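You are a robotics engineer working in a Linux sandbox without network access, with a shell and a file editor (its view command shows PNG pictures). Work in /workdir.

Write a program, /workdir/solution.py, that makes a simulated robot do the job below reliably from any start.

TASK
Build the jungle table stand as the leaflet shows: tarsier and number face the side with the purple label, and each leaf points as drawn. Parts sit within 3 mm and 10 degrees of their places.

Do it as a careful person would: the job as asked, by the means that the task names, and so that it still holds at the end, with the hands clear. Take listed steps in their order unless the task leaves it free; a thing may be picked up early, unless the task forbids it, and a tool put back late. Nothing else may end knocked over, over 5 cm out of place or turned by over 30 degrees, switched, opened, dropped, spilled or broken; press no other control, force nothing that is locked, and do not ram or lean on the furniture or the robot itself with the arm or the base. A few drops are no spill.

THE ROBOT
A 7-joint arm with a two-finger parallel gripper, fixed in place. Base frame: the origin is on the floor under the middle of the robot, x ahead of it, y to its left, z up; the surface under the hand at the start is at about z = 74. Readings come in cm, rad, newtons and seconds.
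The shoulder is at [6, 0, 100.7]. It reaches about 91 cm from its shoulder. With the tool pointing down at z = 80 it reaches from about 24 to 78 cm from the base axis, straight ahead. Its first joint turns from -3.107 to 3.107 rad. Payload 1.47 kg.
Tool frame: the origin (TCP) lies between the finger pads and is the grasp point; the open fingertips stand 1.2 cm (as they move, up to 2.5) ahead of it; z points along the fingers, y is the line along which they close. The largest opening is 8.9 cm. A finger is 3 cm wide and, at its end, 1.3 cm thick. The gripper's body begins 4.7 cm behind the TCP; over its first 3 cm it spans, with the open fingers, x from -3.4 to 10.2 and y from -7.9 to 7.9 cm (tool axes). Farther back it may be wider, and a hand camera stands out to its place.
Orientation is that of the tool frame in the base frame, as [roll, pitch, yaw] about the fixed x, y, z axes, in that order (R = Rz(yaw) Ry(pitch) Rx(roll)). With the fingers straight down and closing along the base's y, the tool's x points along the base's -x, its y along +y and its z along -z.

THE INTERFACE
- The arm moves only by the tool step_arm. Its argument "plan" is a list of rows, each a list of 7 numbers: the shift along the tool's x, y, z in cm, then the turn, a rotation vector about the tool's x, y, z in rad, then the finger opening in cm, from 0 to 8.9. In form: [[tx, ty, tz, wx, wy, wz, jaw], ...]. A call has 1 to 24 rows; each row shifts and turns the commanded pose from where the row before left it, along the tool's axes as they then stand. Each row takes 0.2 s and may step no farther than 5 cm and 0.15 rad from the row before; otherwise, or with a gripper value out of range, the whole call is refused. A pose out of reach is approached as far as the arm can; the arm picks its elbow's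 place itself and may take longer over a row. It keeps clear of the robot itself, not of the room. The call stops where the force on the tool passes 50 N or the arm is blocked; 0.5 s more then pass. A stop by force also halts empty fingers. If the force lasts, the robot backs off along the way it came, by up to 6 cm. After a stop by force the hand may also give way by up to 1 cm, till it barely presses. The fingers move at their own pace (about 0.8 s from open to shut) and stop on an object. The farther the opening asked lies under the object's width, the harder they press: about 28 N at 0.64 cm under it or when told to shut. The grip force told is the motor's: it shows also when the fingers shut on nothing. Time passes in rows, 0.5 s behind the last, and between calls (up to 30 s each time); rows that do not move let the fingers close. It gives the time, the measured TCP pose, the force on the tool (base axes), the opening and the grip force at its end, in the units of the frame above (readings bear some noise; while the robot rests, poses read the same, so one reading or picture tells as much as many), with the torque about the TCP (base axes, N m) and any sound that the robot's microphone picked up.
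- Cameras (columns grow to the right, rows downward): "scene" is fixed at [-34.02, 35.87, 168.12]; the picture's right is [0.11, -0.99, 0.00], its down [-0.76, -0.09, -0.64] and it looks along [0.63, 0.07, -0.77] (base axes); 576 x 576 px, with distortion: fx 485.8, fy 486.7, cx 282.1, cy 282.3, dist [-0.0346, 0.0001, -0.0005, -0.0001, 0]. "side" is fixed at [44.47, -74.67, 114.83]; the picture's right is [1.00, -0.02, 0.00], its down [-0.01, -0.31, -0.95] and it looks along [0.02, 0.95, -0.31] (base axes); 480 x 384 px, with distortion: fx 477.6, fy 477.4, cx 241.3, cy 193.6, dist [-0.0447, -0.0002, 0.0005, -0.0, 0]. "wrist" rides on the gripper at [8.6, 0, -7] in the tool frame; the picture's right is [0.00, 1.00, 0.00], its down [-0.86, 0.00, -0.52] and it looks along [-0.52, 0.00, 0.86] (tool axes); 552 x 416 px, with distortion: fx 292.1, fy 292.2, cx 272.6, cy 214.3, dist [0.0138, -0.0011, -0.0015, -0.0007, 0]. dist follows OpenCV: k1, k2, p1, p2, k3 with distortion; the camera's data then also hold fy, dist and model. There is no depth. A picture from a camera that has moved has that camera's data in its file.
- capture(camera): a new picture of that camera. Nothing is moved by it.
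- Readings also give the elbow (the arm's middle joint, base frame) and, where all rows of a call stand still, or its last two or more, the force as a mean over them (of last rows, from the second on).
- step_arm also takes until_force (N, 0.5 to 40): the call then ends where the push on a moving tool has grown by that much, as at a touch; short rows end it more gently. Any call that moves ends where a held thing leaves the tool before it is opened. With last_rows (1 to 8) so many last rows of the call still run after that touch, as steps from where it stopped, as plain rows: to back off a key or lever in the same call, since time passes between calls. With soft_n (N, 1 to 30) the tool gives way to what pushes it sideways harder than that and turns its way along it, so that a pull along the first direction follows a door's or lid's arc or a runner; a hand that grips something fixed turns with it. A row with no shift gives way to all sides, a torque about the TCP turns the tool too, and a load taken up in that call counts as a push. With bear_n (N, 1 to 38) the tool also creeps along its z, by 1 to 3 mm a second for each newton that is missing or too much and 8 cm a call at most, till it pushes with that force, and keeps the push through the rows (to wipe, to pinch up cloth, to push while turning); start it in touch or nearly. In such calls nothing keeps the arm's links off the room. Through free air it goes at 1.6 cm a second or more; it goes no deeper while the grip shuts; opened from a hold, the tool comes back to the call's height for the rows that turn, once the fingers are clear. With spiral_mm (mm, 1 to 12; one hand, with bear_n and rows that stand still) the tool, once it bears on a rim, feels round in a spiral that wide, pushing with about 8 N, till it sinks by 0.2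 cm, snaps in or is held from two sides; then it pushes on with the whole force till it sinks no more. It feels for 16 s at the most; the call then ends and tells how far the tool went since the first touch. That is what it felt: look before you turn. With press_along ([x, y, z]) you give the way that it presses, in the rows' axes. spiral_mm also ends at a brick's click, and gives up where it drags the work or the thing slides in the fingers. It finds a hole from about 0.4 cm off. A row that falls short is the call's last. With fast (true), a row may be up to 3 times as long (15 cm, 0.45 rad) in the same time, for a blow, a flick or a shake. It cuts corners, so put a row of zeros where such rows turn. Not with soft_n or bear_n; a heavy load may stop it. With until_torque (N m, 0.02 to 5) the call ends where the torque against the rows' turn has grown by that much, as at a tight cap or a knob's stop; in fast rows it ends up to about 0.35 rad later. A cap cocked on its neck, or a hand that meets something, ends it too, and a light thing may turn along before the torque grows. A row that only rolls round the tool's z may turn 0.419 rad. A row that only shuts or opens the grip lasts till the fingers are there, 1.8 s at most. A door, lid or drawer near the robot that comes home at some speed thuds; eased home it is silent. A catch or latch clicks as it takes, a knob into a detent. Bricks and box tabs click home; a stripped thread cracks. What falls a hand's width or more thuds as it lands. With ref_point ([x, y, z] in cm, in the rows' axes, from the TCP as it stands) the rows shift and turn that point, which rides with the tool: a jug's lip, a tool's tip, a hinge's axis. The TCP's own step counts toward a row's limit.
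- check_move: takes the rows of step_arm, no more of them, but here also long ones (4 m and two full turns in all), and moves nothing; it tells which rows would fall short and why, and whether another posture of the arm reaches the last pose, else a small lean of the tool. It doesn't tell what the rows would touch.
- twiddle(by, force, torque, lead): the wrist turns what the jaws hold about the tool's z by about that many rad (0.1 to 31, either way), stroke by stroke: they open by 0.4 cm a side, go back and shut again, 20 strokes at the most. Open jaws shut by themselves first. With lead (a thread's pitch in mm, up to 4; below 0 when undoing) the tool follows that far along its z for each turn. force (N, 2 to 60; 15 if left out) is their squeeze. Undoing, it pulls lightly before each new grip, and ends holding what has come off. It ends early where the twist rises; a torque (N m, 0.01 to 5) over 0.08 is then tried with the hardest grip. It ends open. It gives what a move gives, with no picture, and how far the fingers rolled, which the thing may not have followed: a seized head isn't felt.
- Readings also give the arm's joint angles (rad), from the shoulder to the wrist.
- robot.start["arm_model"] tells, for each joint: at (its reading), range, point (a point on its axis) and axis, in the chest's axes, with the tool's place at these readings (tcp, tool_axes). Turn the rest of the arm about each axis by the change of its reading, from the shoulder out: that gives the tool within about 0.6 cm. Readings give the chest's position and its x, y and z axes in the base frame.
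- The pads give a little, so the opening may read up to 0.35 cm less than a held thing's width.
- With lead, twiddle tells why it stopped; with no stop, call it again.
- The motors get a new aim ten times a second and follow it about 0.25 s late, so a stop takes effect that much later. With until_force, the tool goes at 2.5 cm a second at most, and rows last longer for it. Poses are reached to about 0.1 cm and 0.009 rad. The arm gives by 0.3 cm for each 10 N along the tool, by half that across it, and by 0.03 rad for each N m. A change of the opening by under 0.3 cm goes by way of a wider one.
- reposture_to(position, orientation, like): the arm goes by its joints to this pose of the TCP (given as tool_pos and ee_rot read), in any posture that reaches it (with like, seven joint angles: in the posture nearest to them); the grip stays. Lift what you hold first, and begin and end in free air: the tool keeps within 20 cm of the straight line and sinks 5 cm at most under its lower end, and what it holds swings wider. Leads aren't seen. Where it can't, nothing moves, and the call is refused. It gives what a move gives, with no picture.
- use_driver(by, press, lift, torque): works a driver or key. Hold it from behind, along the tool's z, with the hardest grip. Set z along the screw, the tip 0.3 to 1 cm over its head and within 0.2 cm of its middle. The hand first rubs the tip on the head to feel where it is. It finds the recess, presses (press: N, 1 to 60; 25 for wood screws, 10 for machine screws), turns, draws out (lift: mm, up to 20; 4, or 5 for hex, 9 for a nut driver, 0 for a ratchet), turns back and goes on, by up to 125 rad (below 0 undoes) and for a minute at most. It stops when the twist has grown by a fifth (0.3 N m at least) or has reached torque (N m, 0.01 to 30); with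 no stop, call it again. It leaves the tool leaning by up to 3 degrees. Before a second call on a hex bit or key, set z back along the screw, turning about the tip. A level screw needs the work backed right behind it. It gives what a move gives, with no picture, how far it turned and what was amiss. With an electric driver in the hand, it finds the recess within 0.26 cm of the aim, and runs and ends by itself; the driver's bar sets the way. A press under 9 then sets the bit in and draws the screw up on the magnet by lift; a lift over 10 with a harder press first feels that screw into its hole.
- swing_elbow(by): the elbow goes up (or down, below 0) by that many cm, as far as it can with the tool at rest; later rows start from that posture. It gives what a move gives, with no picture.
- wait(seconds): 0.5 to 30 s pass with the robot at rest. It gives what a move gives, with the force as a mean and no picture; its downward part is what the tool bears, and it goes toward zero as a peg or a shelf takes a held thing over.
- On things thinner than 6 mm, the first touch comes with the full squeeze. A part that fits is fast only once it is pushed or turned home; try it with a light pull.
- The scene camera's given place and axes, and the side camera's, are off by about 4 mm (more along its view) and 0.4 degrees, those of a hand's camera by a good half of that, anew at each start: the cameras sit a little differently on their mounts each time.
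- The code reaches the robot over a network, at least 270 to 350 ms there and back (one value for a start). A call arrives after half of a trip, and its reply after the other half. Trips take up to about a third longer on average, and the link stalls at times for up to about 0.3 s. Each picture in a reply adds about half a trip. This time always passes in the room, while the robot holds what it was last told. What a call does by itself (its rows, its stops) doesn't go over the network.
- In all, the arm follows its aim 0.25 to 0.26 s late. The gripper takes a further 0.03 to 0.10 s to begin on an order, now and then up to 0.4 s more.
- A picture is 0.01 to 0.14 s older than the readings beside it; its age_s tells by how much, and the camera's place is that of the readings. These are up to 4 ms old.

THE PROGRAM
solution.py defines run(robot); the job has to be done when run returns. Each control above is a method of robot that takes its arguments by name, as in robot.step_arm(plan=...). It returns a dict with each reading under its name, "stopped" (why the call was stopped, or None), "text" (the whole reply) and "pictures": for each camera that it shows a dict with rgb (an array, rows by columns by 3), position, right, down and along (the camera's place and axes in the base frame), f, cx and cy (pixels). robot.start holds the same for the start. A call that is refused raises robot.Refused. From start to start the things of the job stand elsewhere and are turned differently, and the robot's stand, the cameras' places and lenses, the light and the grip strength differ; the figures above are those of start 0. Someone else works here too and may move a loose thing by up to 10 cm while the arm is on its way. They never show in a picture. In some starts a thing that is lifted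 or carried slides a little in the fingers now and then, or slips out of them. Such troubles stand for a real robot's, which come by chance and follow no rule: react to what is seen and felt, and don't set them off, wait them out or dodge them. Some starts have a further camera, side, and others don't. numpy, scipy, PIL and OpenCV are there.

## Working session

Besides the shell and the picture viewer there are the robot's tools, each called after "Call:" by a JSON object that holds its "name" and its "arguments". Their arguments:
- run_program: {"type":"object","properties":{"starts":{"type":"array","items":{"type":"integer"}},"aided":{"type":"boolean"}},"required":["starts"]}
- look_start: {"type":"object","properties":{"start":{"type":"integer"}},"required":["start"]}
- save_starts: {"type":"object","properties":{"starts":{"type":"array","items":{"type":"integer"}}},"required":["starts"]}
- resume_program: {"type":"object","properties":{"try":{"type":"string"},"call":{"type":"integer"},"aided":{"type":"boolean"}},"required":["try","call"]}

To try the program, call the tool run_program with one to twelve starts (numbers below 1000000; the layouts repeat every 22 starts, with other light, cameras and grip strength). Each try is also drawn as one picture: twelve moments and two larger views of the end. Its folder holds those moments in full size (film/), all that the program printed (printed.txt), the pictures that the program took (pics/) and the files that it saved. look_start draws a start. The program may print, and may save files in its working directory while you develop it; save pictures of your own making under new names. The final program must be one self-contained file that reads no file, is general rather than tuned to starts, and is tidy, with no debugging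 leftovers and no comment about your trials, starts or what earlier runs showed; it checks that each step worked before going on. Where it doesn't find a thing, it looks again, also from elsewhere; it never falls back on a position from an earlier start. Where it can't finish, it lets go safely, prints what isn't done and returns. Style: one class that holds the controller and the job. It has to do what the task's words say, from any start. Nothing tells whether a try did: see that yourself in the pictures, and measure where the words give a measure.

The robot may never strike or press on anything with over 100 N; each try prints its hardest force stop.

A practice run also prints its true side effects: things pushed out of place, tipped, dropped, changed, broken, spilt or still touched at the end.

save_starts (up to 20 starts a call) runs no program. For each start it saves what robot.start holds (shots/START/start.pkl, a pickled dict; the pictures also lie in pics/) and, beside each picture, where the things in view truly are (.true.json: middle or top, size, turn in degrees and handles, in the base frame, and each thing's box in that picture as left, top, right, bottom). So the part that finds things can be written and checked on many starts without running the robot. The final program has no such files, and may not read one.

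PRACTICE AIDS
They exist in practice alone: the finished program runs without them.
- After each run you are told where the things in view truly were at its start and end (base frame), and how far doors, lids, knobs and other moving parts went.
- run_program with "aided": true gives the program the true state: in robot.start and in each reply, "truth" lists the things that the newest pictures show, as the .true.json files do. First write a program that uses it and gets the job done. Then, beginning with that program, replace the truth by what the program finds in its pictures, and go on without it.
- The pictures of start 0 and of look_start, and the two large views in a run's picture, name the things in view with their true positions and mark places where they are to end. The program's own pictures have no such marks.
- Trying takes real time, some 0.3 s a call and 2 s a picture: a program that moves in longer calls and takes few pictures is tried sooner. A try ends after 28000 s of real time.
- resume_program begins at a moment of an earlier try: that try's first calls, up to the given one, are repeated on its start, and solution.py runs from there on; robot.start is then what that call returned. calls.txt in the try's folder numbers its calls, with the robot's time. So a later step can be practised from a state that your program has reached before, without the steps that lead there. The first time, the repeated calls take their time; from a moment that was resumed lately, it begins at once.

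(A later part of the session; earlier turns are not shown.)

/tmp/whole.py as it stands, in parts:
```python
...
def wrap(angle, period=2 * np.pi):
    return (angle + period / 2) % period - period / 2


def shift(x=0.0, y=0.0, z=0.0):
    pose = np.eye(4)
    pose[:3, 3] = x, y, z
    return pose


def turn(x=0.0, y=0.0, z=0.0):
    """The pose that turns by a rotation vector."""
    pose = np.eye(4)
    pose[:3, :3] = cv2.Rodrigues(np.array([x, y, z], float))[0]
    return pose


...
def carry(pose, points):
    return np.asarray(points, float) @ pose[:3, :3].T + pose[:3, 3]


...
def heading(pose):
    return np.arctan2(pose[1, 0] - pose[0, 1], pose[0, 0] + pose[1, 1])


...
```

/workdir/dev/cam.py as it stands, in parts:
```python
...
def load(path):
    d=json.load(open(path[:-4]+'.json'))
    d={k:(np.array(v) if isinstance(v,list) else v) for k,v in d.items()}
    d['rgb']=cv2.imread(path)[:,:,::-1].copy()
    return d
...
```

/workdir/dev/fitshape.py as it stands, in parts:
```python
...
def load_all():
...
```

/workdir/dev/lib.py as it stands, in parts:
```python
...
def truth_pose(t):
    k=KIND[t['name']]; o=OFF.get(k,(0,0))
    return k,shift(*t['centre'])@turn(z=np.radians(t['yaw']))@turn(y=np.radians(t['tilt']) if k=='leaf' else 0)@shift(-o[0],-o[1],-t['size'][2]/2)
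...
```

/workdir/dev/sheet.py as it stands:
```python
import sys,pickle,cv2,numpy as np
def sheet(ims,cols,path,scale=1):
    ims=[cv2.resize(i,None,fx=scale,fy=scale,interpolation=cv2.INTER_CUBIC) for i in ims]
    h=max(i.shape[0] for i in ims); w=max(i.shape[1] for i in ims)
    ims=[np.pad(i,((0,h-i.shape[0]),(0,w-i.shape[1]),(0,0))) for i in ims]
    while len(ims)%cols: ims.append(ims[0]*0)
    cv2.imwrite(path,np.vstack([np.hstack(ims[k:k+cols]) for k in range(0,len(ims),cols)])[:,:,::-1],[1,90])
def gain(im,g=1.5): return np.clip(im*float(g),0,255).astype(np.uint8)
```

```bash
cd /workdir; cat dev/lib.py dev/shapes.py dev/colours.py; cat dev/fitted.json
```

```text
import sys,os,pickle,json,glob,time; sys.path.insert(0,'/workdir/dev')
import shapes
def source(parts=('a_geo','b_vis')):
    s='\n\n'.join(open(f'/workdir/src/{p}.py').read() for p in parts)
    return s.replace('#SHAPES\n',shapes.alltext()).replace('#COLOURS\n',open('/workdir/dev/colours.py').read())
_parts=[os.path.basename(f)[:-3] for f in sorted(glob.glob('/workdir/src/*.py'))]
_src=source(_parts); open('/tmp/whole.py','w').write(_src)
exec(compile(_src,'/tmp/whole.py','exec'))
from sheet import sheet,gain
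KIND={'marble plinth':'plinth','bamboo cane':'cane','bamboo leaf':'leaf','leaf crown':'crown','number sign':'sign','tree stump':'stump','tarsier body':'body','tarsier head':'head','tarsier ear':'ear','flower':'flower'}
OFF={'leaf':(3.3,0),'body':(0,0.55),'head':(0,-0.2)}
def truth_pose(t):
    k=KIND[t['name']]; o=OFF.get(k,(0,0))
    return k,shift(*t['centre'])@turn(z=np.radians(t['yaw']))@turn(y=np.radians(t['tilt']) if k=='leaf' else 0)@shift(-o[0],-o[1],-t['size'][2]/2)
def draw(view,items,half=None,scale=3,centre=None):
    im=gain(view.rgb,min(3,200/np.percentile(view.rgb.max(2),95)))
    if centre is None: centre=project(view,carry(items[0][1],items[0][0].middle))[0]
    if half is None: half=int(items[0][0].radius*300/project(view,items[0][1][:3,3])[1])+8; scale=150/half
    M=np.array([[-scale,0,(centre[0]+half)*scale],[0,-scale,(centre[1]+half)*scale]])
    n=int(round(2*half*scale)); im=cv2.warpAffine(im,M,(n,n),flags=cv2.INTER_CUBIC)
    im=gain(im,min(3,220/max(1,np.percentile(im.max(2),92))))
    for i,(sh,pose) in enumerate(items):
        l=outline(sh,pose,view,items[:i]+items[i+1:])
        for u in project(view,carry(pose,l.local))[0]@M[:,:2].T+M[:,2]: cv2.circle(im,(int(round(u[0]*8)),int(round(u[1]*8))),7,(0,255,255),-1,cv2.LINE_AA,3)
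    return im
def grey_white(rgb):
    p=rgb.reshape(-1,3).astype(np.float32); t=tint(p)
    m=(p.sum(1)>200)&(p.max(1)<245)&(abs(t[:,0]-0.02)<0.05)&(t[:,1]>0)&(t[:,1]<0.14)
    w=np.median(p[m]/p[m].mean(1,keepdims=True),0) if m.sum()>500 else np.array([1.08,1,0.88])
    return w
# parametric shapes; numbers in P('name',value) are fitted
SRC = {
'plinth': '''[
        ('marble', np.vstack([lathe((P(r,2.0), 0), (P(r), 2.2)) + [x * (11 - P(r)), y * (5.5 - P(r)), 0] for x in (-1, 1) for y in (-1, 1)])),
        ('brass', peg(P(w,1.0), 2.2, 3.6, P(b,0.13), 0, P(cy,1.2))),
        *mirrored(('brass', peg(P(w), 2.2, 3.6, P(b), P(sx,8.0), P(sy,2.0))),
                  ('brass', lathe((P(pr,0.35), 2.2), (P(pr), P(ph,3.4) - 0.12), (P(pr) - 0.12, P(ph)), sides=16) + [P(rx,4.25), P(ry,-3.4), 0]))]''',
'cane': '''[
        ('cane', lathe((P(r0,1.35), 0), (P(r0), P(z0,0.2)), (P(r1,1.2), P(z1,0.9)))),
        ('cane', lathe((P(r1), P(z1)), (P(r2,1.17), P(z2,4.9)))),
        ('cane', lathe((P(r2), P(z2)), (P(r3,1.35), P(z5,5.0)), (P(r3), P(z3,5.2)), (P(r4,1.2), P(z4,5.35)))),
        ('wood', peg(P(w,1.0), P(z4), 7.8, P(b,0.13)))]''',
'stump': '''[
        ('bark', lathe((P(r0,2.25), 0), (P(r1,2.1), P(z1,0.6)))),
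        ('bark', lathe((P(r1), P(z1)), (P(r2,2.07), P(z2,2.4)))),
        ('wood', peg(P(w,1.0), P(z2), 3.8, P(b,0.13)))]''',
'flower': '''[
        ('red', lathe((P(r0,0.92), 0), (P(r0), P(z1,1.1)))),
        ('red', lathe((P(r0), P(z1)), (P(r2,1.17), P(z2,2.3)))),
        *around(6, ('red', np.vstack([lathe((0.3, P(z1)), sides=10) + [P(r0) - 0.3, 0, 0], lathe((P(pr,0.36), P(z3,2.1)), (P(pr), P(z4,2.38)), sides=10) + [P(px,1.12), 0, 0]]))),
        ('gold', lathe((P(r3,0.5), P(z2)), (P(r3), P(z5,2.34)), sides=16))]''',
'body': '''[
        ('fur', lathe((P(r0,1.75), 0), (P(r1,2.05), P(z1,0.8)), (P(r2,2.0), P(z2,2.0)), (P(r3,1.75), 3.3), (P(r4,1.48), P(z4,4.2)), oval=P(ov,0.98))),
        ('wood', peg(P(w,1.0), P(z4), 5.6, P(b,0.13))),
        ('cream', rod((0, -1.5, P(bz,1.9)), (0, P(by,-2.1), P(bz)), P(br,1.35), P(br2,1.0)) * [P(bs,0.85), 1, 1]),
        *mirrored(('fur', rod((P(a0,1.6), P(a1,-0.3), P(a2,3.2)), (P(e0,1.85), P(e1,-1.4), P(e2,2.4)), P(ar,0.36))),
                  ('fur', rod((P(e0), P(e1), P(e2)), (P(h0,0.8), P(h1,-2.1), P(h2,2.6)), P(ar))),
                  ('red', lathe((P(fr,0.55), 0), (P(fr), 0.3), (0.3, P(fz,0.55)), oval=P(fo,1.3), sides=12) + [P(f0,1.25), P(f1,-1.6), 0])),
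        ('fur', rod((0, 1.7, P(t0,0.7)), (0, P(t1,3.0), P(t2,0.9)), P(tr,0.24))),
        ('fur', rod((0, P(t1), P(t2)), (0, P(t3,3.45), P(t4,2.2)), P(tr))),
        ('fur', rod((0, P(t3), P(t4)), (0, P(t5,3.0), P(t6,3.5)), P(tr)))]''',
'head': '''[
        ('fur', lathe((P(r0,1.8), 0), (P(r1,2.45), P(z1,0.7)), (P(r5,2.75), 1.4), (P(r2,2.82), P(z2,2.1)), (P(r3,2.7), P(z3,3.0)), (P(r4,2.3), P(z4,4.0)), oval=P(ov,0.82))),
        *mirrored(('wood', peg(P(w,0.62), P(z4), 4.9, P(b,0.1), P(px,1.47), P(py,0.0))),
                  ('dark', rod((P(e0,1.2), P(e1,-1.7), P(ez,2.33)), (P(e2,1.35), P(e3,-2.25), P(ez)), P(er,1.28))),
                  ('iris', rod((P(e2), P(e3), P(ez)), (P(e2) + 0.06, P(e3) - 0.2, P(ez)), P(ir,1.08), P(ir2,0.6))))]''',
'ear': '''[
        ('fur', slab([(P(x0,0.72), 0), (P(x1,1.05), P(z1,1.0)), (P(x2,0.8), P(z2,2.05)), (0, P(z3,3.0))], -P(t,0.63), P(t))),
        ('red', slab([(P(u0,0.4), P(v0,0.45)), (P(u1,0.68), P(v1,1.15)), (P(u2,0.5), P(v2,1.9)), (0, P(v3,2.55))], -P(t) - 0.04, 0))]''',
'leaf': '''[
        ('leaf', lathe((P(r,1.35), 0), (P(r), P(h,1.2)))),
        ('leaf', blade((P(x0,1.0), P(z0,0.5)), (P(x1,7.9), P(z1,2.7)), P(w,3.7), P(t,0.3), P(be,0.9), P(fu,0.85))),
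        ('vein', rod((P(v0,1.6), 0, P(v1,0.8)), (P(v2,7.4), 0, P(v3,2.7)), 0.07)),
        ('hole', box(-P(s,0.55), P(s), -P(s), P(s), P(h) - 0.02, P(h) + 0.005))]''',
'crown': '''[
        ('leaf', lathe((P(r,1.35), 0), (P(r), P(h,2.8)))),
        *around(4, ('sprout', blade((P(x0,0.45), P(z0,2.9)), (P(x1,2.35), P(z1,6.1)), P(w,1.9), P(t,0.28), P(be,0.9), P(fu,0.85))))]''',
'sign': '''[
        ('gold', lathe((P(r,1.35), 0), (P(r), P(h,3.0)))),
        ('gold', carry(shift(z=P(c,5.3)) @ turn(x=np.pi / 2), lathe((P(R,2.4), -P(t,0.45)), (P(R), P(t)), sides=40)))]''',
}
import re,json,os
def params(kind):
    d={m[0]:float(m[1]) for m in re.findall(r'P\((\w+),([-\d.]+)\)',SRC[kind])}
    if os.path.exists('/workdir/dev/fitted.json'): d.update({k:v for k,v in json.load(open('/workdir/dev/fitted.json')).get(kind,{}).items() if k in d})
    return d
def text(kind,d,nd=2): return re.sub(r'P\((\w+)(?:,[-\d.]+)?\)',lambda m:repr(round(float(d[m[1]]),nd)),SRC[kind])
def alltext(): return 'SHAPES = {\n'+''.join(f"    '{k}': {text(k,params(k))},\n" for k in SRC)+'}\n'
# Per colour: its tint under white light, then the spread in strength and in hue.
COLOURS = {
    'marble': (0.015, 0.02, 0.04, 0.025),
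    'brass': (0.12, 0.30, 0.08, 0.03),
    'cane': (-0.07, 0.25, 0.07, 0.03),
    'wood': (0.12, 0.23, 0.07, 0.02),
    'bark': (0.15, 0.16, 0.07, 0.02),
    'red': (0.42, 0.26, 0.12, 0.035),
    'gold': (0.13, 0.39, 0.09, 0.025),
    'fur': (0.17, 0.25, 0.07, 0.018),
    'cream': (0.07, 0.15, 0.05, 0.02),
    'dark': (0.23, 0.20, 0.10, 0.025),
    'iris': (0.18, 0.37, 0.09, 0.025),
    'leaf': (-0.27, 0.10, 0.10, 0.035),
    'vein': (-0.09, 0.13, 0.06, 0.04),
    'hole': (-0.15, 0.03, 0.16, 0.08),
    'sprout': (-0.26, 0.27, 0.09, 0.045),
}
{"plinth": {"r": 2.0411584568675165, "w": 0.9552258158388444, "b": 0.1376872649812689, "cy": 1.192161260773038, "sx": 8.015639924650966, "sy": 1.9937458724924946, "pr": 0.36974649886244015, "ph": 3.405844484404412, "rx": 4.305738871314719, "ry": -3.3033786622351786}, "stump": {"r0": 2.296711632054175, "r1": 2.189208884870537, "z1": 0.5827213177838583, "r2": 2.058665734399133, "z2": 2.3771765912083387, "w": 0.9831968241617148, "b": 0.11294745502022481}, "body": {"r0": 1.6413997719903952, "r1": 2.031855253266772, "z1": 0.7654295414990364, "r2": 2.0361332409385513, "z2": 1.9749497465526136, "r3": 1.7093299205628902, "r4": 1.4631170627536432, "z4": 4.181327525277806, "ov": 1.0065067535520644, "w": 0.990089659099688, "b": 0.15437761017046225, "bz": 1.8933295281558744, "by": -2.039067224697171, "br": 1.3783327692825933, "br2": 1.0126340235107316, "bs": 0.9015664735878988, "a0": 1.5889758883590983, "a1": -0.3767062300548136, "a2": 3.3193965670929377, "e0": 1.8639583431530604, "e1": -1.4359205947703504, "e2": 2.4849999813147434, "ar": 0.28981122897509864, "h0": 0.7423758594882497, "h1": -2.2569149256928602, "h2": 2.6928150886225612, "fr": 0.5215811386959579, "fz": 0.5260811532210992, "fo": 1.319942581237504, "t0": 0.6979442950655224, "t1": 2.988887140134864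, "t2": 0.8932738132321695, "tr": 0.24680173653344925, "t3": 3.3857470782454833, "t4": 2.1543375532605933, "t5": 2.910820902473709, "t6": 3.4087253675665474}, "head": {"r0": 1.6602827377089726, "r1": 2.4434976287653574, "z1": 0.6929001919446428, "r2": 2.8349356605012677, "r3": 2.7549632278286533, "z3": 2.9955116004282467, "r4": 2.366786848671274, "z4": 4.003069046702176, "ov": 0.800016771636087, "w": 0.576950124565064, "b": 0.08187361473483669, "px": 1.4523115513008371, "py": 0.0037415711319006037, "e0": 1.1466620186045133, "e1": -1.6738259535855324, "ez": 2.3380603007990564, "e2": 1.3060286284455027, "e3": -2.1532206463590726, "ir": 1.0699820148732975, "ir2": 0.5509373765074265}, "ear": {"x0": 0.643738214390588, "x1": 1.02814731076955, "z1": 1.0001102684738588, "x2": 0.8817848812582082, "z2": 1.9025506339974392, "z3": 2.9514507385437465, "t": 0.6225390414607731, "u0": 0.4030274131394445, "v0": 0.39227234929713606, "u1": 0.6989198129344287, "v1": 1.1071598482788392, "u2": 0.5502070461238202, "v2": 1.840356594236599, "v3": 2.4986322824545137}, "leaf": {"r": 1.351358339776096, "h": 1.170595304498826, "x0": 1.0128703818370957, "z0": 0.4760675272688115, "x1": 7.858399576279135, "z1": 2.6579985852829906, "w": 3.6885542976380474, "t": 0.226288775329786, "be": 0.8966475288833922, "fu": 0.9736833628445909, "v0": 1.5603618466731177, "v1": 0.8333574037714458, "v2": 7.163199555360859, "v3": 2.6455032832751506, "s": 0.5210112308515676}, "crown": {"r": 1.3346873898467726, "h": 2.8513564868950536, "x0": 0.4389056189964513, "z0": 2.941978584958886, "x1": 2.3452842017704785, "z1": 6.129524129010414, "w": 1.8995284390242941, "t": 0.2654647614572104, "be": 0.8482677234347701, "fu": 0.9328521992916409}, "sign": {"r": 1.3413395007684663, "h": 3.067094368497306, "c": 5.298706814000953, "R":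 2.3844084282218967, "t": 0.3991156349075505}}
```

```bash
cd /workdir; cat dev/fitshape.py dev/showfit.py dev/base1.py dev/sheet.py dev/t4.py
```

```text
from lib import *
from lib import _src
RUNS=['006_start1','010_start1','010_start10','010_start4','011_start1','011_start4']
def fingers(view,gap):
    tool=view.pose@inverse(np.array([[0,-.856,-.517,8.6],[1,0,0,0],[0,-.517,.856,-7],[0,0,0,1]]))
    tip=-3+np.sqrt(5.5**2-(gap/2-0.85)**2)
    return [(build([('hand',box(-1.9,1.9,s*(gap/2-.2),s*(gap/2+1.6),tip-5,tip+.2)) for s in (1,-1)]+[('hand',box(-2,2,s*(gap/2),s*(gap/2+4),tip-9,tip-3.5)) for s in (1,-1)]),tool)]
def load_all():
    V=[];O=[]
    for ri,r in enumerate(RUNS):
        L=pickle.load(open(f'/workdir/runs/{r}/log.pkl','rb'))
        white=np.median([grey_white(l['pic']['rgb']) for l in L],0)
        T=list(L[-1]['truth'])
        if r.endswith('start1'): T.append(dict(name='flower',centre=[36.9,-20.3,75.2],yaw=0,tilt=0,size=[3,3,2.4]))
        o0=len(O)
        for t in T:
            k,p=truth_pose(t); O.append(Record(kind=k,pose=p,p0=p.copy(),run=ri,tilt=t['tilt']))
        for l in L:
            v=make_view(l['pic'],camera_pose(l['pic']),white); v.hand=fingers(v,8.9); v.given=v.pose.copy(); v.run=ri; v.noise=np.zeros(6)
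            v.objs=[]
            for i in range(o0,len(O)):
                px,d=project(v,O[i].pose[:3,3]+[0,0,1.5])
                if 7<d<(30 if O[i].kind=='plinth' else 24) and in_frame(v,px,20): v.objs.append(i)
            V.append(v)
    return V,O
if __name__=='__main__':
  V,O=load_all(); mount=[np.zeros(6) for r in RUNS]
  if os.path.exists('/workdir/dev/ba.pkl'):
    mount,ns,ps=pickle.load(open('/workdir/dev/ba.pkl','rb'))
    for v,n in zip(V,ns): v.noise=n
    for o,p in zip(O,ps): o.pose=p
  P={k:shapes.params(k) for k in shapes.SRC}
  P0={k:{m[0]:float(m[1]) for m in shapes.re.findall(r'P\((\w+),([-\d.]+)\)',shapes.SRC[k])} for k in P}
  def solids(k,d): return eval(shapes.text(k,d,6))
  idx={}; n=0
  for k in P: idx[k]=n; n+=len(P[k])
  iO=n; n+=6*len(O); iM=n; n+=6*len(RUNS); iV=n; n+=6*len(V)
  for reach,free in eval(sys.argv[1]):
    S={};D={}
    for k in P:
        so=solids(k,P[k]); sh=S[k]=build(so); allp=np.vstack([p for c,p in so]); st=np.cumsum([0]+[len(p) for c,p in so])
        A=np.zeros(len(sh.point),int);Bi=A.copy();W=np.zeros(len(A))
        for j,(pt,al,pc) in enumerate(zip(sh.point,sh.along,sh.piece)):
            q=so[pc][1]-pt; t=q@al; on=np.linalg.norm(q-t[:,None]*al,axis=1)<1e-5
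            a=np.where(on&(t<0),t,-99).argmax(); b=np.where(on&(t>0),t,99).argmin(); A[j]=a+st[pc];Bi[j]=b+st[pc];W[j]=-t[a]/(t[b]-t[a])
        dd=np.array([(np.vstack([p for c,p in solids(k,{**P[k],q:P[k][q]+1e-3})])-allp)/1e-3 for q in P[k]])
        D[k]=dd[:,A]*(1-W)[:,None]+dd[:,Bi]*W[:,None]
    H=np.zeros((n,n));g=np.zeros(n); stats={k:[] for k in P}; cols={c:[] for c in NAMES}
    for vi,v in enumerate(V):
        m=mount[v.run]+v.noise; v.pose=v.given@shift(*m[:3])@turn(*m[3:])
        for i in v.objs:
            o=O[i]; others=[(S[O[j].kind],O[j].pose) for j in range(len(O)) if j!=i and O[j].run==v.run and np.linalg.norm(O[j].pose[:3,3]-o.pose[:3,3])<20]
            l=outline(S[o.kind],o.pose,v,others)
            if len(l.index)<10: continue
            e=find_edges(l,o.pose,v,reach); w=trust(e,e.off,reach*1.3)
            Js=np.einsum('pnk,nk->np',D[o.kind][:,l.index],e.pull@o.pose[:3,:3])*free
            Jo=motion_rows(e,o.pose[:3,3]); Jc=-motion_rows(e,v.pose[:3,3]); Jc=np.c_[Jc[:,:3]@v.pose[:3,:3],Jc[:,3:]@v.pose[:3,:3]]
            J=np.c_[Js,Jo,Jc,Jc]; ii=np.r_[idx[o.kind]+np.arange(len(P[o.kind])),iO+6*i+np.arange(6),iM+6*v.run+np.arange(6),iV+6*vi+np.arange(6)]
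            H[np.ix_(ii,ii)]+=J.T*w@J; g[ii]+=J.T@(w*e.off)
            stats[o.kind].append((e.clear/(1+(e.off/0.9)**4))@e.weight/e.weight.sum())
    def prior(i,cur,sig):
        ii=i+np.arange(len(cur)); H[ii,ii]+=1/np.square(sig); g[ii]-=np.array(cur)/np.square(sig)
    for k in P: prior(idx[k],[P[k][q]-P0[k][q] for q in P[k]],np.full(len(P[k]),0.05))
    for i,o in enumerate(O):
        s=[.3,.3,.3,.1,.1,.05] if o.tilt else [.3 if o.kind in('flower','leaf','body','head') else .04]*2+[.001,1e-4,1e-4,.01]
        if not o.tilt: o.p0[2,3]=round(o.p0[2,3]*2)/2
        prior(iO+6*i,np.r_[o.pose[:3,3]-o.p0[:3,3],rotation_of(o.pose@inverse(o.p0))],s)
    for r in range(len(RUNS)): prior(iM+6*r,mount[r],[.3]*3+[.006]*3)
    for vi,v in enumerate(V): prior(iV+6*vi,v.noise,[.04]*3+[.003]*3)
    x=np.linalg.solve(H,g)
    for k in P:
        for j,q in enumerate(P[k]): P[k][q]+=x[idx[k]+j]
    for i,o in enumerate(O): o.pose=nudge(o.pose,x[iO+6*i:][:6],o.pose[:3,3])
    for r in range(len(RUNS)): mount[r]=mount[r]+x[iM+6*r:][:6]
    for vi,v in enumerate(V): v.noise=v.noise+x[iV+6*vi:][:6]
    print(reach,free,{k:round(float(np.mean(s)),2) for k,s in stats.items()},flush=True)
  json.dump(P,open('/workdir/dev/fitted.json','w')); pickle.dump((mount,[v.noise for v in V],[o.pose for o in O]),open('/workdir/dev/ba.pkl','wb'))
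  print(np.round(mount,3)); print('noise',np.std([v.noise for v in V],0).round(4))
  for k in P: print(k,{q:round(float(x),2) for q,x in P[k].items()})
from fitshape import *
V,O=load_all(); mount,ns,ps=pickle.load(open('/workdir/dev/ba.pkl','rb'))
for v,n in zip(V,ns): m=mount[v.run]+n; v.pose=v.given@shift(*m[:3])@turn(*m[3:])
for o,p in zip(O,ps): o.pose=p
S={k:build(s) for k,s in SHAPES.items()}
def interior(shape,pose,v,others=()):
    c,d=project(v,carry(pose,shape.middle)); r=shape.radius*300/d
    g=np.arange(-r,r,2.0); px=np.stack(np.meshgrid(c[0]+g,c[1]+g),-1)
    h=first_hits(v.pose[:3,3],sight_lines(v,px),[(shape,pose),*others,*v.hand])
    lab=np.where(h.thing==0,h.colour,99).reshape(px.shape[:2]).astype(np.uint8); k=np.ones((3,3),np.uint8)
    ok=(cv2.erode(lab,k)==cv2.dilate(lab,k))|(lab==NAMES.index('vein')); ok&=(lab!=99)&in_frame(v,px,2)
    return lab[ok],pick_pixels(v.rgb,px)[ok]
if __name__=='__main__':
  cols={}
  for v in V[::2]:
    for i in v.objs:
        lab,rgb=interior(S[O[i].kind],O[i].pose,v)
        for c in set(lab): cols.setdefault((NAMES[c],O[i].kind),[]).append(rgb[lab==c])
  for k in sorted(cols):
    p=np.vstack(cols[k]); t=tint(p); m=np.median(t,0); w=unit(m); a=(t-m)@w; b=(t-m)@[-w[1],w[0]]
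    print(k,m.round(2),np.percentile(a,[5,16,84,95]).round(2),np.percentile(b,[5,16,84,95]).round(2),np.median(p.sum(1)).round())
  ims=[]
  for k in S:
    c=[(project(v,O[i].pose[:3,3])[1],vi,i) for vi,v in enumerate(V) for i in v.objs if O[i].kind==k]
    for runs in ((0,2,3),(4,5)):
        cc=sorted(x for x in c if V[x[1]].run in runs and in_frame(V[x[1]],project(V[x[1]],O[x[2]].pose[:3,3])[0],120))
        if cc: ims.append(draw(V[cc[0][1]],[(S[k],O[cc[0][2]].pose)]))
  sheet(ims,5,'../v/a.jpg')
  print([o.pose[:3,3] for o in O if o.kind=='flower'])
import numpy as np, cv2, pickle, time, json
from scipy.spatial.transform import Rotation as Rot
def rz(a): return Rot.from_euler('z',a).as_matrix()
def wrap(a): return (a+np.pi)%(2*np.pi)-np.pi
DOWN=np.diag([1.,-1.,-1.])
CAM_T=np.array([8.6,0,-7.]); CAM_AX=np.array([-0.517,0,0.856])
SH=np.array([6.,0,100.7])
def azim(p): return np.arctan2(p[1],p[0]-6)
def toolR(psi,lean=(0,0,0)): return Rot.from_rotvec(lean).as_matrix()@rz(psi)@DOWN
def split(R):
    z=R[:,2]; ax=np.cross([0,0,-1.],z); s=np.linalg.norm(ax)
    lean=ax/max(s,1e-12)*np.arctan2(s,-z[2])
    R0=Rot.from_rotvec(-lean).as_matrix()@R
    return np.arctan2(R0[1,0],R0[0,0]),lean
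class B:
    def __init__(s,robot):
        s.r=robot; s.last=robot.start; s.jaw=8.9; s.log=[]
    def pose(s):
        return np.array(s.last['tool_pos'],float), Rot.from_euler('xyz',s.last['ee_rot']).as_matrix()
    def path(s,poses,jaw):
        rows=[]
        for (p0,R0),(p1,R1) in zip(poses,poses[1:]):
            rows.append([float(x) for x in (*(R0.T@(p1-p0)),*Rot.from_matrix(R0.T@R1).as_rotvec(),jaw)])
        return rows
    def go(s,p,R=None,jaw=None,step=4.5,quiet=False,**kw):
        p0,R0=s.pose(); p=np.array(p,float)
        if R is None: R=R0
        if jaw is not None: s.jaw=jaw
        a0,l0=split(R0); a1,l1=split(R)
        q7=s.last['joint angles'][6]
        rel0=-q7+wrap(a0-azim(p0)+q7); rel1=wrap(a1-azim(p))
        d=rel1-rel0+azim(p)-azim(p0)
        n=max(1,int(np.ceil(max(np.linalg.norm(p-p0)/step,(abs(d)+np.linalg.norm(l1-l0))/0.14))))
        poses=[(p0+(p-p0)*k/n,toolR(a0+d*k/n,l0+(l1-l0)*k/n)) for k in range(n+1)]
        rows=s.path(poses,s.jaw)
        for i in range(0,len(rows),24):
            s.last=s.r.step_arm(plan=rows[i:i+24],**kw)
            if s.last['stopped']: quiet or print('stopped',s.last['stopped'][:70]); break
        p2,R2=s.pose()
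        if not quiet: print('go',p.round(1),'err',(p2-p).round(2),Rot.from_matrix(R2@R.T).as_rotvec().round(3),np.round(s.last['joint angles'],1))
        return s.last
    def snap(s,tag,cam='wrist'):
        r=s.r.capture(camera=cam); pic=r['pictures'][cam]
        s.log.append(dict(tag=tag,pic=pic,tool_pos=s.last['tool_pos'],ee_rot=s.last['ee_rot'],gap=s.last['finger_gap'],truth=r.get('truth'),keys=list(r)))
        return pic
    def save(s): pickle.dump(s.log,open('log.pkl','wb'))
    def view(s,target,psi,tilt,dist):
        R=rz(psi)@DOWN@Rot.from_euler('y',-tilt).as_matrix()
        c=np.array(target)-R@CAM_AX*dist
        return c-R@CAM_T,R
    def show(s,tag,p=None):
        r=s.last; P,R=s.pose(); a,l=split(R)
        print(tag,r['clock'],P if p is None else (P-p).round(2),round(np.degrees(a),1),'F',r['ft_force'],'T',r['wrist_torque'],'gap',r['finger_gap'],r['finger_force'],(r['stopped'] or '')[:60],r.get('sound',''))
    def grip(s,jaw):
        s.jaw=jaw; s.last=s.r.step_arm(plan=[[0,0,0,0,0,0,jaw]]*3)
    def down(s,d,f,step=0.2,**kw):
        n=int(np.ceil(abs(d)/step)); s.last=s.r.step_arm(plan=[[0,0,d/n,0,0,0,s.jaw]]*n,until_force=f,**kw)
def tip(g): return -3+np.sqrt(5.5**2-(g/2-0.85)**2)
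import sys,pickle,cv2,numpy as np
def sheet(ims,cols,path,scale=1):
    ims=[cv2.resize(i,None,fx=scale,fy=scale,interpolation=cv2.INTER_CUBIC) for i in ims]
    h=max(i.shape[0] for i in ims); w=max(i.shape[1] for i in ims)
    ims=[np.pad(i,((0,h-i.shape[0]),(0,w-i.shape[1]),(0,0))) for i in ims]
    while len(ims)%cols: ims.append(ims[0]*0)
    cv2.imwrite(path,np.vstack([np.hstack(ims[k:k+cols]) for k in range(0,len(ims),cols)])[:,:,::-1],[1,90])
def gain(im,g=1.5): return np.clip(im*float(g),0,255).astype(np.uint8)
from fitshape import *
V,O=load_all(); mount,ns,ps=pickle.load(open('/workdir/dev/ba.pkl','rb'))
for v,n in zip(V,ns): m=mount[v.run]+n; v.pose=v.given@shift(*m[:3])@turn(*m[3:])
sh=build(SHAPES['flower'])
for i,o in enumerate(O):
    if o.kind=='flower':
        vs=[v for v in V if i in v.objs][-6:]
        r=max((fit(sh,shift(x,y,74)@turn(z=a),vs,[.5,.5,.001,.001,.001,.3],reaches=(8,6,4,3,2)) for x in (36.3,37) for y in (-20,-19.4) for a in (0,.35,.7)),key=lambda r:r.match)
        print(r.pose[:3,3],heading(r.pose),r.match); ps[i]=r.pose
pickle.dump((mount,ns,ps),open('/workdir/dev/ba.pkl','wb'))
```

View /workdir/start0/pics/000_scene.png

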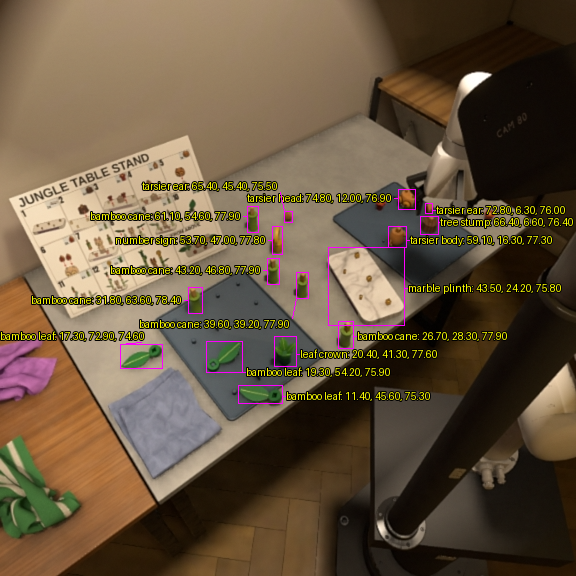

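```bash
cd /workdir/dev; sed -i "s/centre=\[36.9,-20.3,75.2\],yaw=0,/centre=[36.9,-19.3,75.2],yaw=24,/" fitshape.py
sed -i "s/\[.001,1e-4,1e-4,.01\]/[.001,1e-4,1e-4,.1 if o.kind=='flower' else .01]/" fitshape.py
python3 - <<'E'
from fitshape import *
V,O=load_all(); mount,ns,ps=pickle.load(open('/workdir/dev/ba.pkl','rb'))
for i,o in enumerate(O):
    if o.kind=='flower': ps[i]=shift(*ps[i][:3,3])@turn(z=.42); print(ps[i][:3,3])
pickle.dump((mount,ns,ps),open('/workdir/dev/ba.pkl','wb'))
E
python3 fitshape.py "[(4,0),(4,1),(3,1),(3,1),(2,1),(2,1)]"; python3 showfit.py
```

```text
[ 36.9473592  -19.30149803  74.00050335]
[ 36.84295357 -19.29589671  74.00001433]
[ 36.94291656 -19.24817588  74.00038112]
4 0 {'plinth': 0.5, 'cane': 0.64, 'stump': 0.65, 'flower': 0.3, 'body': 0.6, 'head': 0.51, 'ear': 0.62, 'leaf': 0.74, 'crown': 0.61, 'sign': 0.74}
4 1 {'plinth': 0.45, 'cane': 0.64, 'stump': 0.58, 'flower': 0.36, 'body': 0.41, 'head': 0.37, 'ear': 0.55, 'leaf': 0.55, 'crown': 0.53, 'sign': 0.47}
3 1 {'plinth': 0.5, 'cane': 0.69, 'stump': 0.66, 'flower': 0.55, 'body': 0.6, 'head': 0.52, 'ear': 0.62, 'leaf': 0.73, 'crown': 0.61, 'sign': 0.74}
3 1 {'plinth': 0.5, 'cane': 0.69, 'stump': 0.66, 'flower': 0.6, 'body': 0.62, 'head': 0.56, 'ear': 0.63, 'leaf': 0.74, 'crown': 0.62, 'sign': 0.74}
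2 1 {'plinth': 0.5, 'cane': 0.69, 'stump': 0.66, 'flower': 0.66, 'body': 0.63, 'head': 0.58, 'ear': 0.63, 'leaf': 0.74, 'crown': 0.63, 'sign': 0.74}
2 1 {'plinth': 0.5, 'cane': 0.69, 'stump': 0.65, 'flower': 0.67, 'body': 0.62, 'head': 0.58, 'ear': 0.63, 'leaf': 0.74, 'crown': 0.63, 'sign': 0.74}
[[ 0.02  -0.035  0.105 -0.001  0.002  0.   ]
 [ 0.028 -0.066  0.13  -0.002  0.001 -0.   ]
 [-0.045  0.237 -0.018  0.002  0.001  0.001]
 [ 0.198 -0.074 -0.239 -0.003  0.003 -0.003]
 [ 0.028 -0.006  0.147 -0.     0.002  0.001]
 [ 0.216 -0.028 -0.245 -0.001  0.001 -0.002]]
noise [0.0145 0.0141 0.0227 0.0009 0.0007 0.0009]
plinth {'r': 2.04, 'w': 0.95, 'b': 0.14, 'cy': 1.2, 'sx': 8.01, 'sy': 2.0, 'pr': 0.37, 'ph': 3.4, 'rx': 4.31, 'ry': -3.3}
cane {'r0': 1.34, 'z0': 0.22, 'r1': 1.17, 'z1': 0.81, 'r2': 1.16, 'z2': 4.71, 'r3': 1.36, 'z5': 4.88, 'z3': 5.19, 'r4': 1.29, 'z4': 5.22, 'w': 0.99, 'b': 0.14}
stump {'r0': 2.3, 'r1': 2.2, 'z1': 0.58, 'r2': 2.06, 'z2': 2.38, 'w': 0.98, 'b': 0.11}
flower {'r0': 0.89, 'z1': 1.04, 'r2': 1.23, 'z2': 2.49, 'pr': 0.44, 'z3': 2.43, 'z4': 2.5, 'px': 1.08, 'r3': 0.52, 'z5': 2.5}
body {'r0': 1.65, 'r1': 2.03, 'z1': 0.76, 'r2': 2.03, 'z2': 1.98, 'r3': 1.71, 'r4': 1.46, 'z4': 4.18, 'ov': 1.01, 'w': 0.99, 'b': 0.16, 'bz': 1.89, 'by': -2.04, 'br': 1.36, 'br2': 0.99, 'bs': 0.87, 'a0': 1.58, 'a1': -0.37, 'a2': 3.31, 'e0': 1.85, 'e1': -1.43, 'e2': 2.49, 'ar': 0.3, 'h0': 0.73, 'h1': -2.24, 'h2': 2.7, 'fr': 0.52, 'fz': 0.6, 'fo': 1.28, 'f0': 1.35, 'f1': -1.47, 't0': 0.69, 't1': 2.99, 't2': 0.89, 'tr': 0.25, 't3': 3.39, 't4': 2.15, 't5': 2.91, 't6': 3.4}
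head {'r0': 1.68, 'r1': 2.4, 'z1': 0.61, 'r5': 2.76, 'r2': 2.84, 'z2': 2.12, 'r3': 2.74, 'z3': 3.05, 'r4': 2.37, 'z4': 4.0, 'ov': 0.8, 'w': 0.57, 'b': 0.08, 'px': 1.45, 'py': 0.0, 'e0': 1.15, 'e1': -1.69, 'ez': 2.38, 'e2': 1.3, 'e3': -2.16, 'er': 1.13, 'ir': 1.05, 'ir2': 0.65}
ear {'x0': 0.65, 'x1': 1.03, 'z1': 1.0, 'x2': 0.88, 'z2': 1.9, 'z3': 2.95, 't': 0.62, 'u0': 0.4, 'v0': 0.39, 'u1': 0.7, 'v1': 1.11, 'u2': 0.55, 'v2': 1.84, 'v3': 2.5}
leaf {'r': 1.35, 'h': 1.18, 'x0': 1.0, 'z0': 0.48, 'x1': 7.86, 'z1': 2.66, 'w': 3.69, 't': 0.23, 'be': 0.9, 'fu': 0.98, 'v0': 1.56, 'v1': 0.84, 'v2': 7.36, 'v3': 2.71, 's': 0.52}
crown {'r': 1.33, 'h': 2.85, 'x0': 0.47, 'z0': 3.07, 'x1': 2.35, 'z1': 6.12, 'w': 1.9, 't': 0.26, 'be': 0.81, 'fu': 0.9}
sign {'r': 1.34, 'h': 3.06, 'c': 5.29, 'R': 2.38, 't': 0.4}
('bark', 'stump') [0.15 0.16] [-0.15 -0.11  0.08  0.12] [-0.02 -0.01  0.02  0.03] 83.0
('brass', 'plinth') [0.12 0.3 ] [-0.1  -0.04  0.06  0.1 ] [-0.03 -0.01  0.01  0.02] 191.0
('cane', 'cane') [-0.07  0.25] [-0.12 -0.06  0.06  0.09] [-0.05 -0.02  0.02  0.04] 104.0
('cream', 'body') [0.09 0.17] [-0.05 -0.03  0.01  0.02] [-0.01 -0.01  0.    0.01] 112.0
('dark', 'head') [0.23 0.2 ] [-0.18 -0.13  0.06  0.09] [-0.02 -0.01  0.01  0.02] 90.0
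('fur', 'body') [0.15 0.22] [-0.06 -0.05  0.07  0.12] [-0.01 -0.01  0.    0.01] 222.0
('fur', 'ear') [0.18 0.26] [-0.05 -0.03  0.04  0.05] [-0.03 -0.01  0.01  0.01] 125.0
('fur', 'head') [0.17 0.25] [-0.07 -0.06  0.05  0.09] [-0.01 -0.01  0.01  0.01] 210.0
('gold', 'flower') [0.09 0.32] [-0.28 -0.27  0.08  0.1 ] [-0.03 -0.02  0.    0.01] 314.0
('gold', 'sign') [0.13 0.39] [-0.19 -0.08  0.06  0.07] [-0.05 -0.02  0.01  0.03] 159.0
('hole', 'leaf') [-0.06 -0.06] [-0.04 -0.02  0.07  0.1 ] [-0.45 -0.3   0.02  0.03] 90.0
('iris', 'head') [0.18 0.36] [-0.18 -0.12  0.08  0.1 ] [-0.02 -0.01  0.02  0.03] 152.0
('leaf', 'crown') [-0.27  0.11] [-0.17 -0.08  0.08  0.13] [-0.05 -0.03  0.03  0.04] 54.0
('leaf', 'leaf') [-0.27  0.09] [-0.18 -0.12  0.06  0.09] [-0.03 -0.02  0.01  0.02] 159.0
('marble', 'plinth') [0.01 0.01] [-0.02 -0.02  0.05  0.06] [-0.01 -0.    0.01  0.02] 337.0
('red', 'body') [0.33 0.28] [-0.13 -0.06  0.08  0.11] [-0.04 -0.03  0.01  0.01] 56.0
('red', 'ear') [0.42 0.27] [-0.08 -0.05  0.04  0.05] [-0.04 -0.01  0.01  0.02] 61.0
('red', 'flower') [0.4  0.25] [-0.42 -0.21  0.11  0.15] [-0.02 -0.02  0.02  0.04] 101.0
('sprout', 'crown') [-0.27  0.27] [-0.14 -0.08  0.05  0.1 ] [-0.06 -0.04  0.02  0.05] 109.0
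('vein', 'leaf') [-0.09  0.13] [-0.04 -0.02  0.02  0.04] [-0.02 -0.01  0.02  0.04] 290.0
('wood', 'body') [0.1  0.19] [-0.05 -0.04  0.18  0.23] [-0.07 -0.05  0.    0.  ] 269.0
('wood', 'cane') [0.12 0.23] [-0.08 -0.04  0.04  0.08] [-0.03 -0.02  0.01  0.02] 141.0
('wood', 'head') [0.14 0.24] [-0.11 -0.08  0.07  0.15] [-0.03 -0.01  0.01  0.01] 157.0
('wood', 'stump') [0.13 0.23] [-0.08 -0.06  0.12  0.16] [-0.07 -0.03  0.    0.01] 146.0
[array([ 36.947544  , -19.3067513 ,  74.00006153]), array([ 36.93277993, -19.30184489,  74.00000283]), array([ 36.94764306, -19.26562282,  74.00014556])]
```

View /workdir/v/a.jpg

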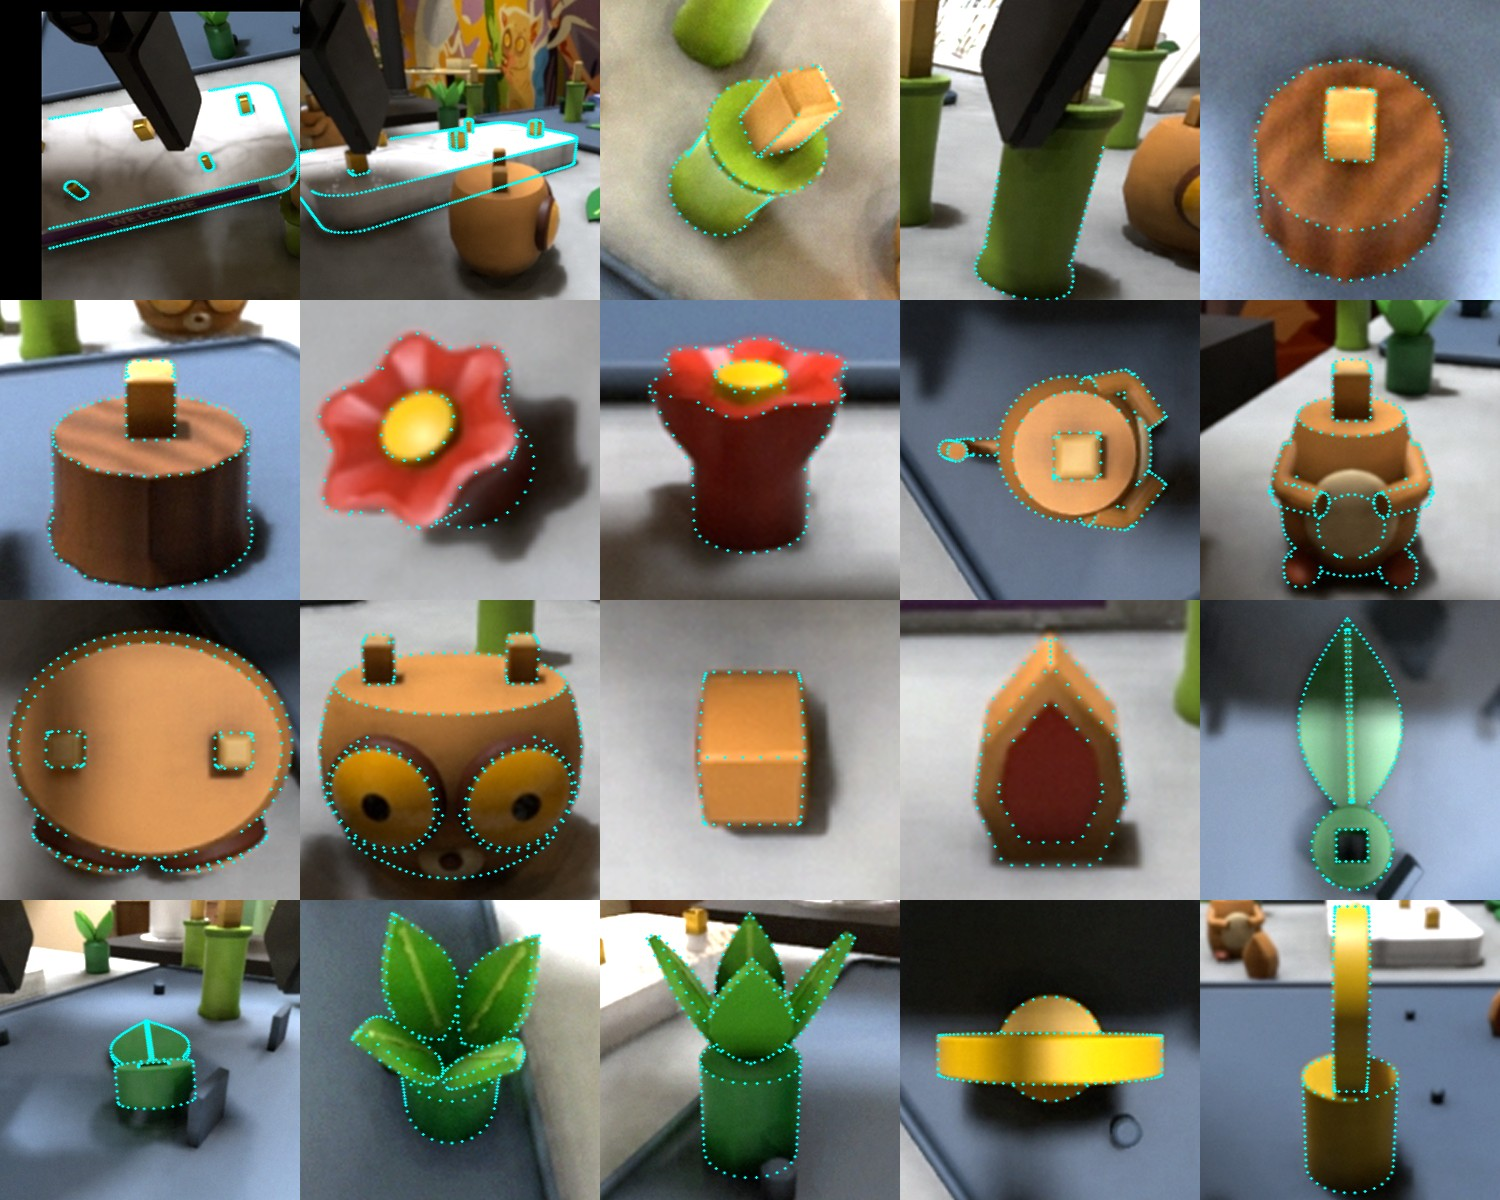

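```bash
cd /workdir/dev; cat > t5.py <<'E'
from lib import *
for s in range(22):
    T={}
    fs=sorted(glob.glob(f'/workdir/shots/{s}/pics/*.true.json'))
    L=[]
    for f in fs:
        d=json.load(open(f)); d=d if isinstance(d,list) else d.get('things',d)
        for t in d:
            if not any(t['name']==u['name'] and np.allclose(t['centre'],u['centre'],atol=.3) for u in L): L.append(t)
    P=np.array([t['centre'] for t in L])-[6,0,0]
    az=np.degrees(np.arctan2(P[:,1],P[:,0])); r=np.hypot(P[:,0],P[:,1])
    pl=[t for t in L if 'plinth' in t['name']]
    st=pickle.load(open(f'/workdir/shots/{s}/start.pkl','rb'))
    o=''
    if pl:
        k,p=truth_pose(pl[0]); c=carry(p,[[-8,2,0],[0,1.2,0],[8,2,0]])-[6,0,0]
        o=f"plinth {np.round(p[:2,3])} rL,C,R {np.hypot(c[:,0],c[:,1]).round()} relyaw {np.degrees(wrap(heading(p)-np.arctan2(c[1,1],c[1,0]))):.0f}"
    print(s,len(L),'az',az.min().round(),az.max().round(),'r',r.min().round(),r.max().round(),o,'tool',np.round(st['tool_pos']))
print(st['arm_model'])
print(st.keys())
E
python3 t5.py
```

```text
0 16 az 5.0 83.0 r 35.0 78.0 plinth [44. 24.] rL,C,R [53. 45. 37.] relyaw 177 tool [ 45.  11. 100.]
1 16 az -38.0 41.0 r 35.0 80.0 plinth [41. -4.] rL,C,R [27. 35. 43.] relyaw 2 tool [ 26. -29. 104.]
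2 16 az -55.0 53.0 r 28.0 78.0 plinth [48.  2.] rL,C,R [47. 43. 43.] relyaw -103 tool [35. 14. 99.]
3 16 az -63.0 45.0 r 32.0 73.0 plinth [42. -3.] rL,C,R [29. 36. 44.] relyaw -8 tool [45. -6. 99.]
4 16 az -44.0 47.0 r 25.0 74.0 plinth [46. -2.] rL,C,R [43. 42. 44.] relyaw -85 tool [ 48.  -6. 106.]
5 16 az 4.0 99.0 r 32.0 77.0 plinth [38. 34.] rL,C,R [50. 48. 49.] relyaw -91 tool [ 45.  10. 106.]
6 16 az -2.0 89.0 r 32.0 78.0 plinth [39. 36.] rL,C,R [53. 50. 50.] relyaw -103 tool [ 42.  -3. 109.]
7 16 az -46.0 43.0 r 30.0 77.0 plinth [46. -9.] rL,C,R [42. 42. 45.] relyaw -77 tool [ 48.  24. 101.]
8 16 az 5.0 89.0 r 28.0 81.0 plinth [46. 39.] rL,C,R [63. 55. 47.] relyaw 174 tool [ 40.  35. 107.]
9 16 az 9.0 82.0 r 39.0 84.0 plinth [44. 32.] rL,C,R [52. 51. 53.] relyaw -85 tool [ 30.  35. 104.]
10 16 az -50.0 49.0 r 33.0 69.0 plinth [41.  2.] rL,C,R [41. 36. 33.] relyaw -119 tool [ 36.  14. 105.]
11 16 az -37.0 56.0 r 38.0 80.0 plinth [64. 10.] rL,C,R [51. 59. 67.] relyaw -8 tool [ 43. -17. 104.]
12 16 az -16.0 80.0 r 32.0 84.0 plinth [44. 30.] rL,C,R [52. 50. 50.] relyaw -96 tool [ 45.  10. 102.]
13 16 az -4.0 85.0 r 33.0 77.0 plinth [45. 32.] rL,C,R [52. 49. 46.] relyaw 110 tool [ 42.  11. 107.]
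14 16 az -50.0 40.0 r 26.0 76.0 plinth [46. -2.] rL,C,R [43. 41. 43.] relyaw -89 tool [ 41. -22. 107.]
15 16 az -2.0 95.0 r 29.0 71.0 plinth [37. 30.] rL,C,R [46. 45. 46.] relyaw -91 tool [ 44.   2. 108.]
16 16 az -38.0 60.0 r 36.0 72.0 plinth [53. 12.] rL,C,R [42. 47. 52.] relyaw 51 tool [ 40. -20. 107.]
17 16 az -40.0 55.0 r 29.0 74.0 plinth [43.  5.] rL,C,R [30. 38. 46.] relyaw -10 tool [ 39. -25. 105.]
18 16 az 6.0 85.0 r 39.0 86.0 plinth [41. 28.] rL,C,R [37. 45. 53.] relyaw 2 tool [ 29.  35. 104.]
19 16 az -4.0 86.0 r 33.0 86.0 plinth [50. 29.] rL,C,R [44. 52. 60.] relyaw 9 tool [ 37.  12. 108.]
20 16 az 10.0 86.0 r 31.0 78.0 plinth [41. 28.] rL,C,R [47. 46. 48.] relyaw -85 tool [ 41.  34. 109.]
21 16 az -69.0 36.0 r 24.0 85.0 plinth [ 75. -16.] rL,C,R [79. 71. 64.] relyaw -170 tool [45. 10. 99.]
{'at': [1.64951, -0.70616, -1.11561, 2.1656, -0.63565, 1.37951, -2.35131], 'range': [[-3.05433, 3.05433], [-2.02458, 2.05949], [-3.05433, 3.05433], [-0.05236, 3.15905], [-3.05433, 3.05433], [-1.65806, 3.10669], [-3.05433, 3.05433]], 'point': [[6.0, 0.0, 0.0], [6.0, 0.0, 0.0], [7.49, -18.95, 22.29], [12.06, -16.83, 23.79], [39.84, 4.64, 23.4], [39.84, 4.64, 23.4], [45.19, 10.04, 13.7]], 'axis': [[0.0, 0.0, 1.0], [-0.9969, -0.0786, 0.0], [0.051, -0.6469, 0.7609], [-0.4919, 0.6468, 0.5828], [0.6913, 0.6971, -0.1901], [-0.71, 0.7042, -0.0001], [0.0, -0.0001, -1.0]], 'slides': [False, False, False, False, False, False, False], 'tcp': [45.19, 10.04, -1.28], 'tool_axes': [[-1.0, 0.0008, 0.0], [0.0008, 1.0, -0.0001], [0.0, -0.0001, -1.0]]}
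dict_keys(['stopped', 'text', 'clock', 'tool_pos', 'ee_rot', 'ft_force', 'wrist_torque', 'finger_gap', 'finger_force', 'joint angles', 'elbow', 'chest position', 'chest axes', 'pictures', 'arm_model'])
```

```bash
cd /workdir/dev; python3 - <<'E'
from lib import *
ims=[]
for s in range(2,22):
    st=pickle.load(open(f'/workdir/shots/{s}/start.pkl','rb'))
    ims.append(cv2.resize(st['pictures']['scene']['rgb'],(380,380),interpolation=cv2.INTER_AREA))
sheet(ims,5,'../v/a.jpg')
E
```

```text
(no output)
```

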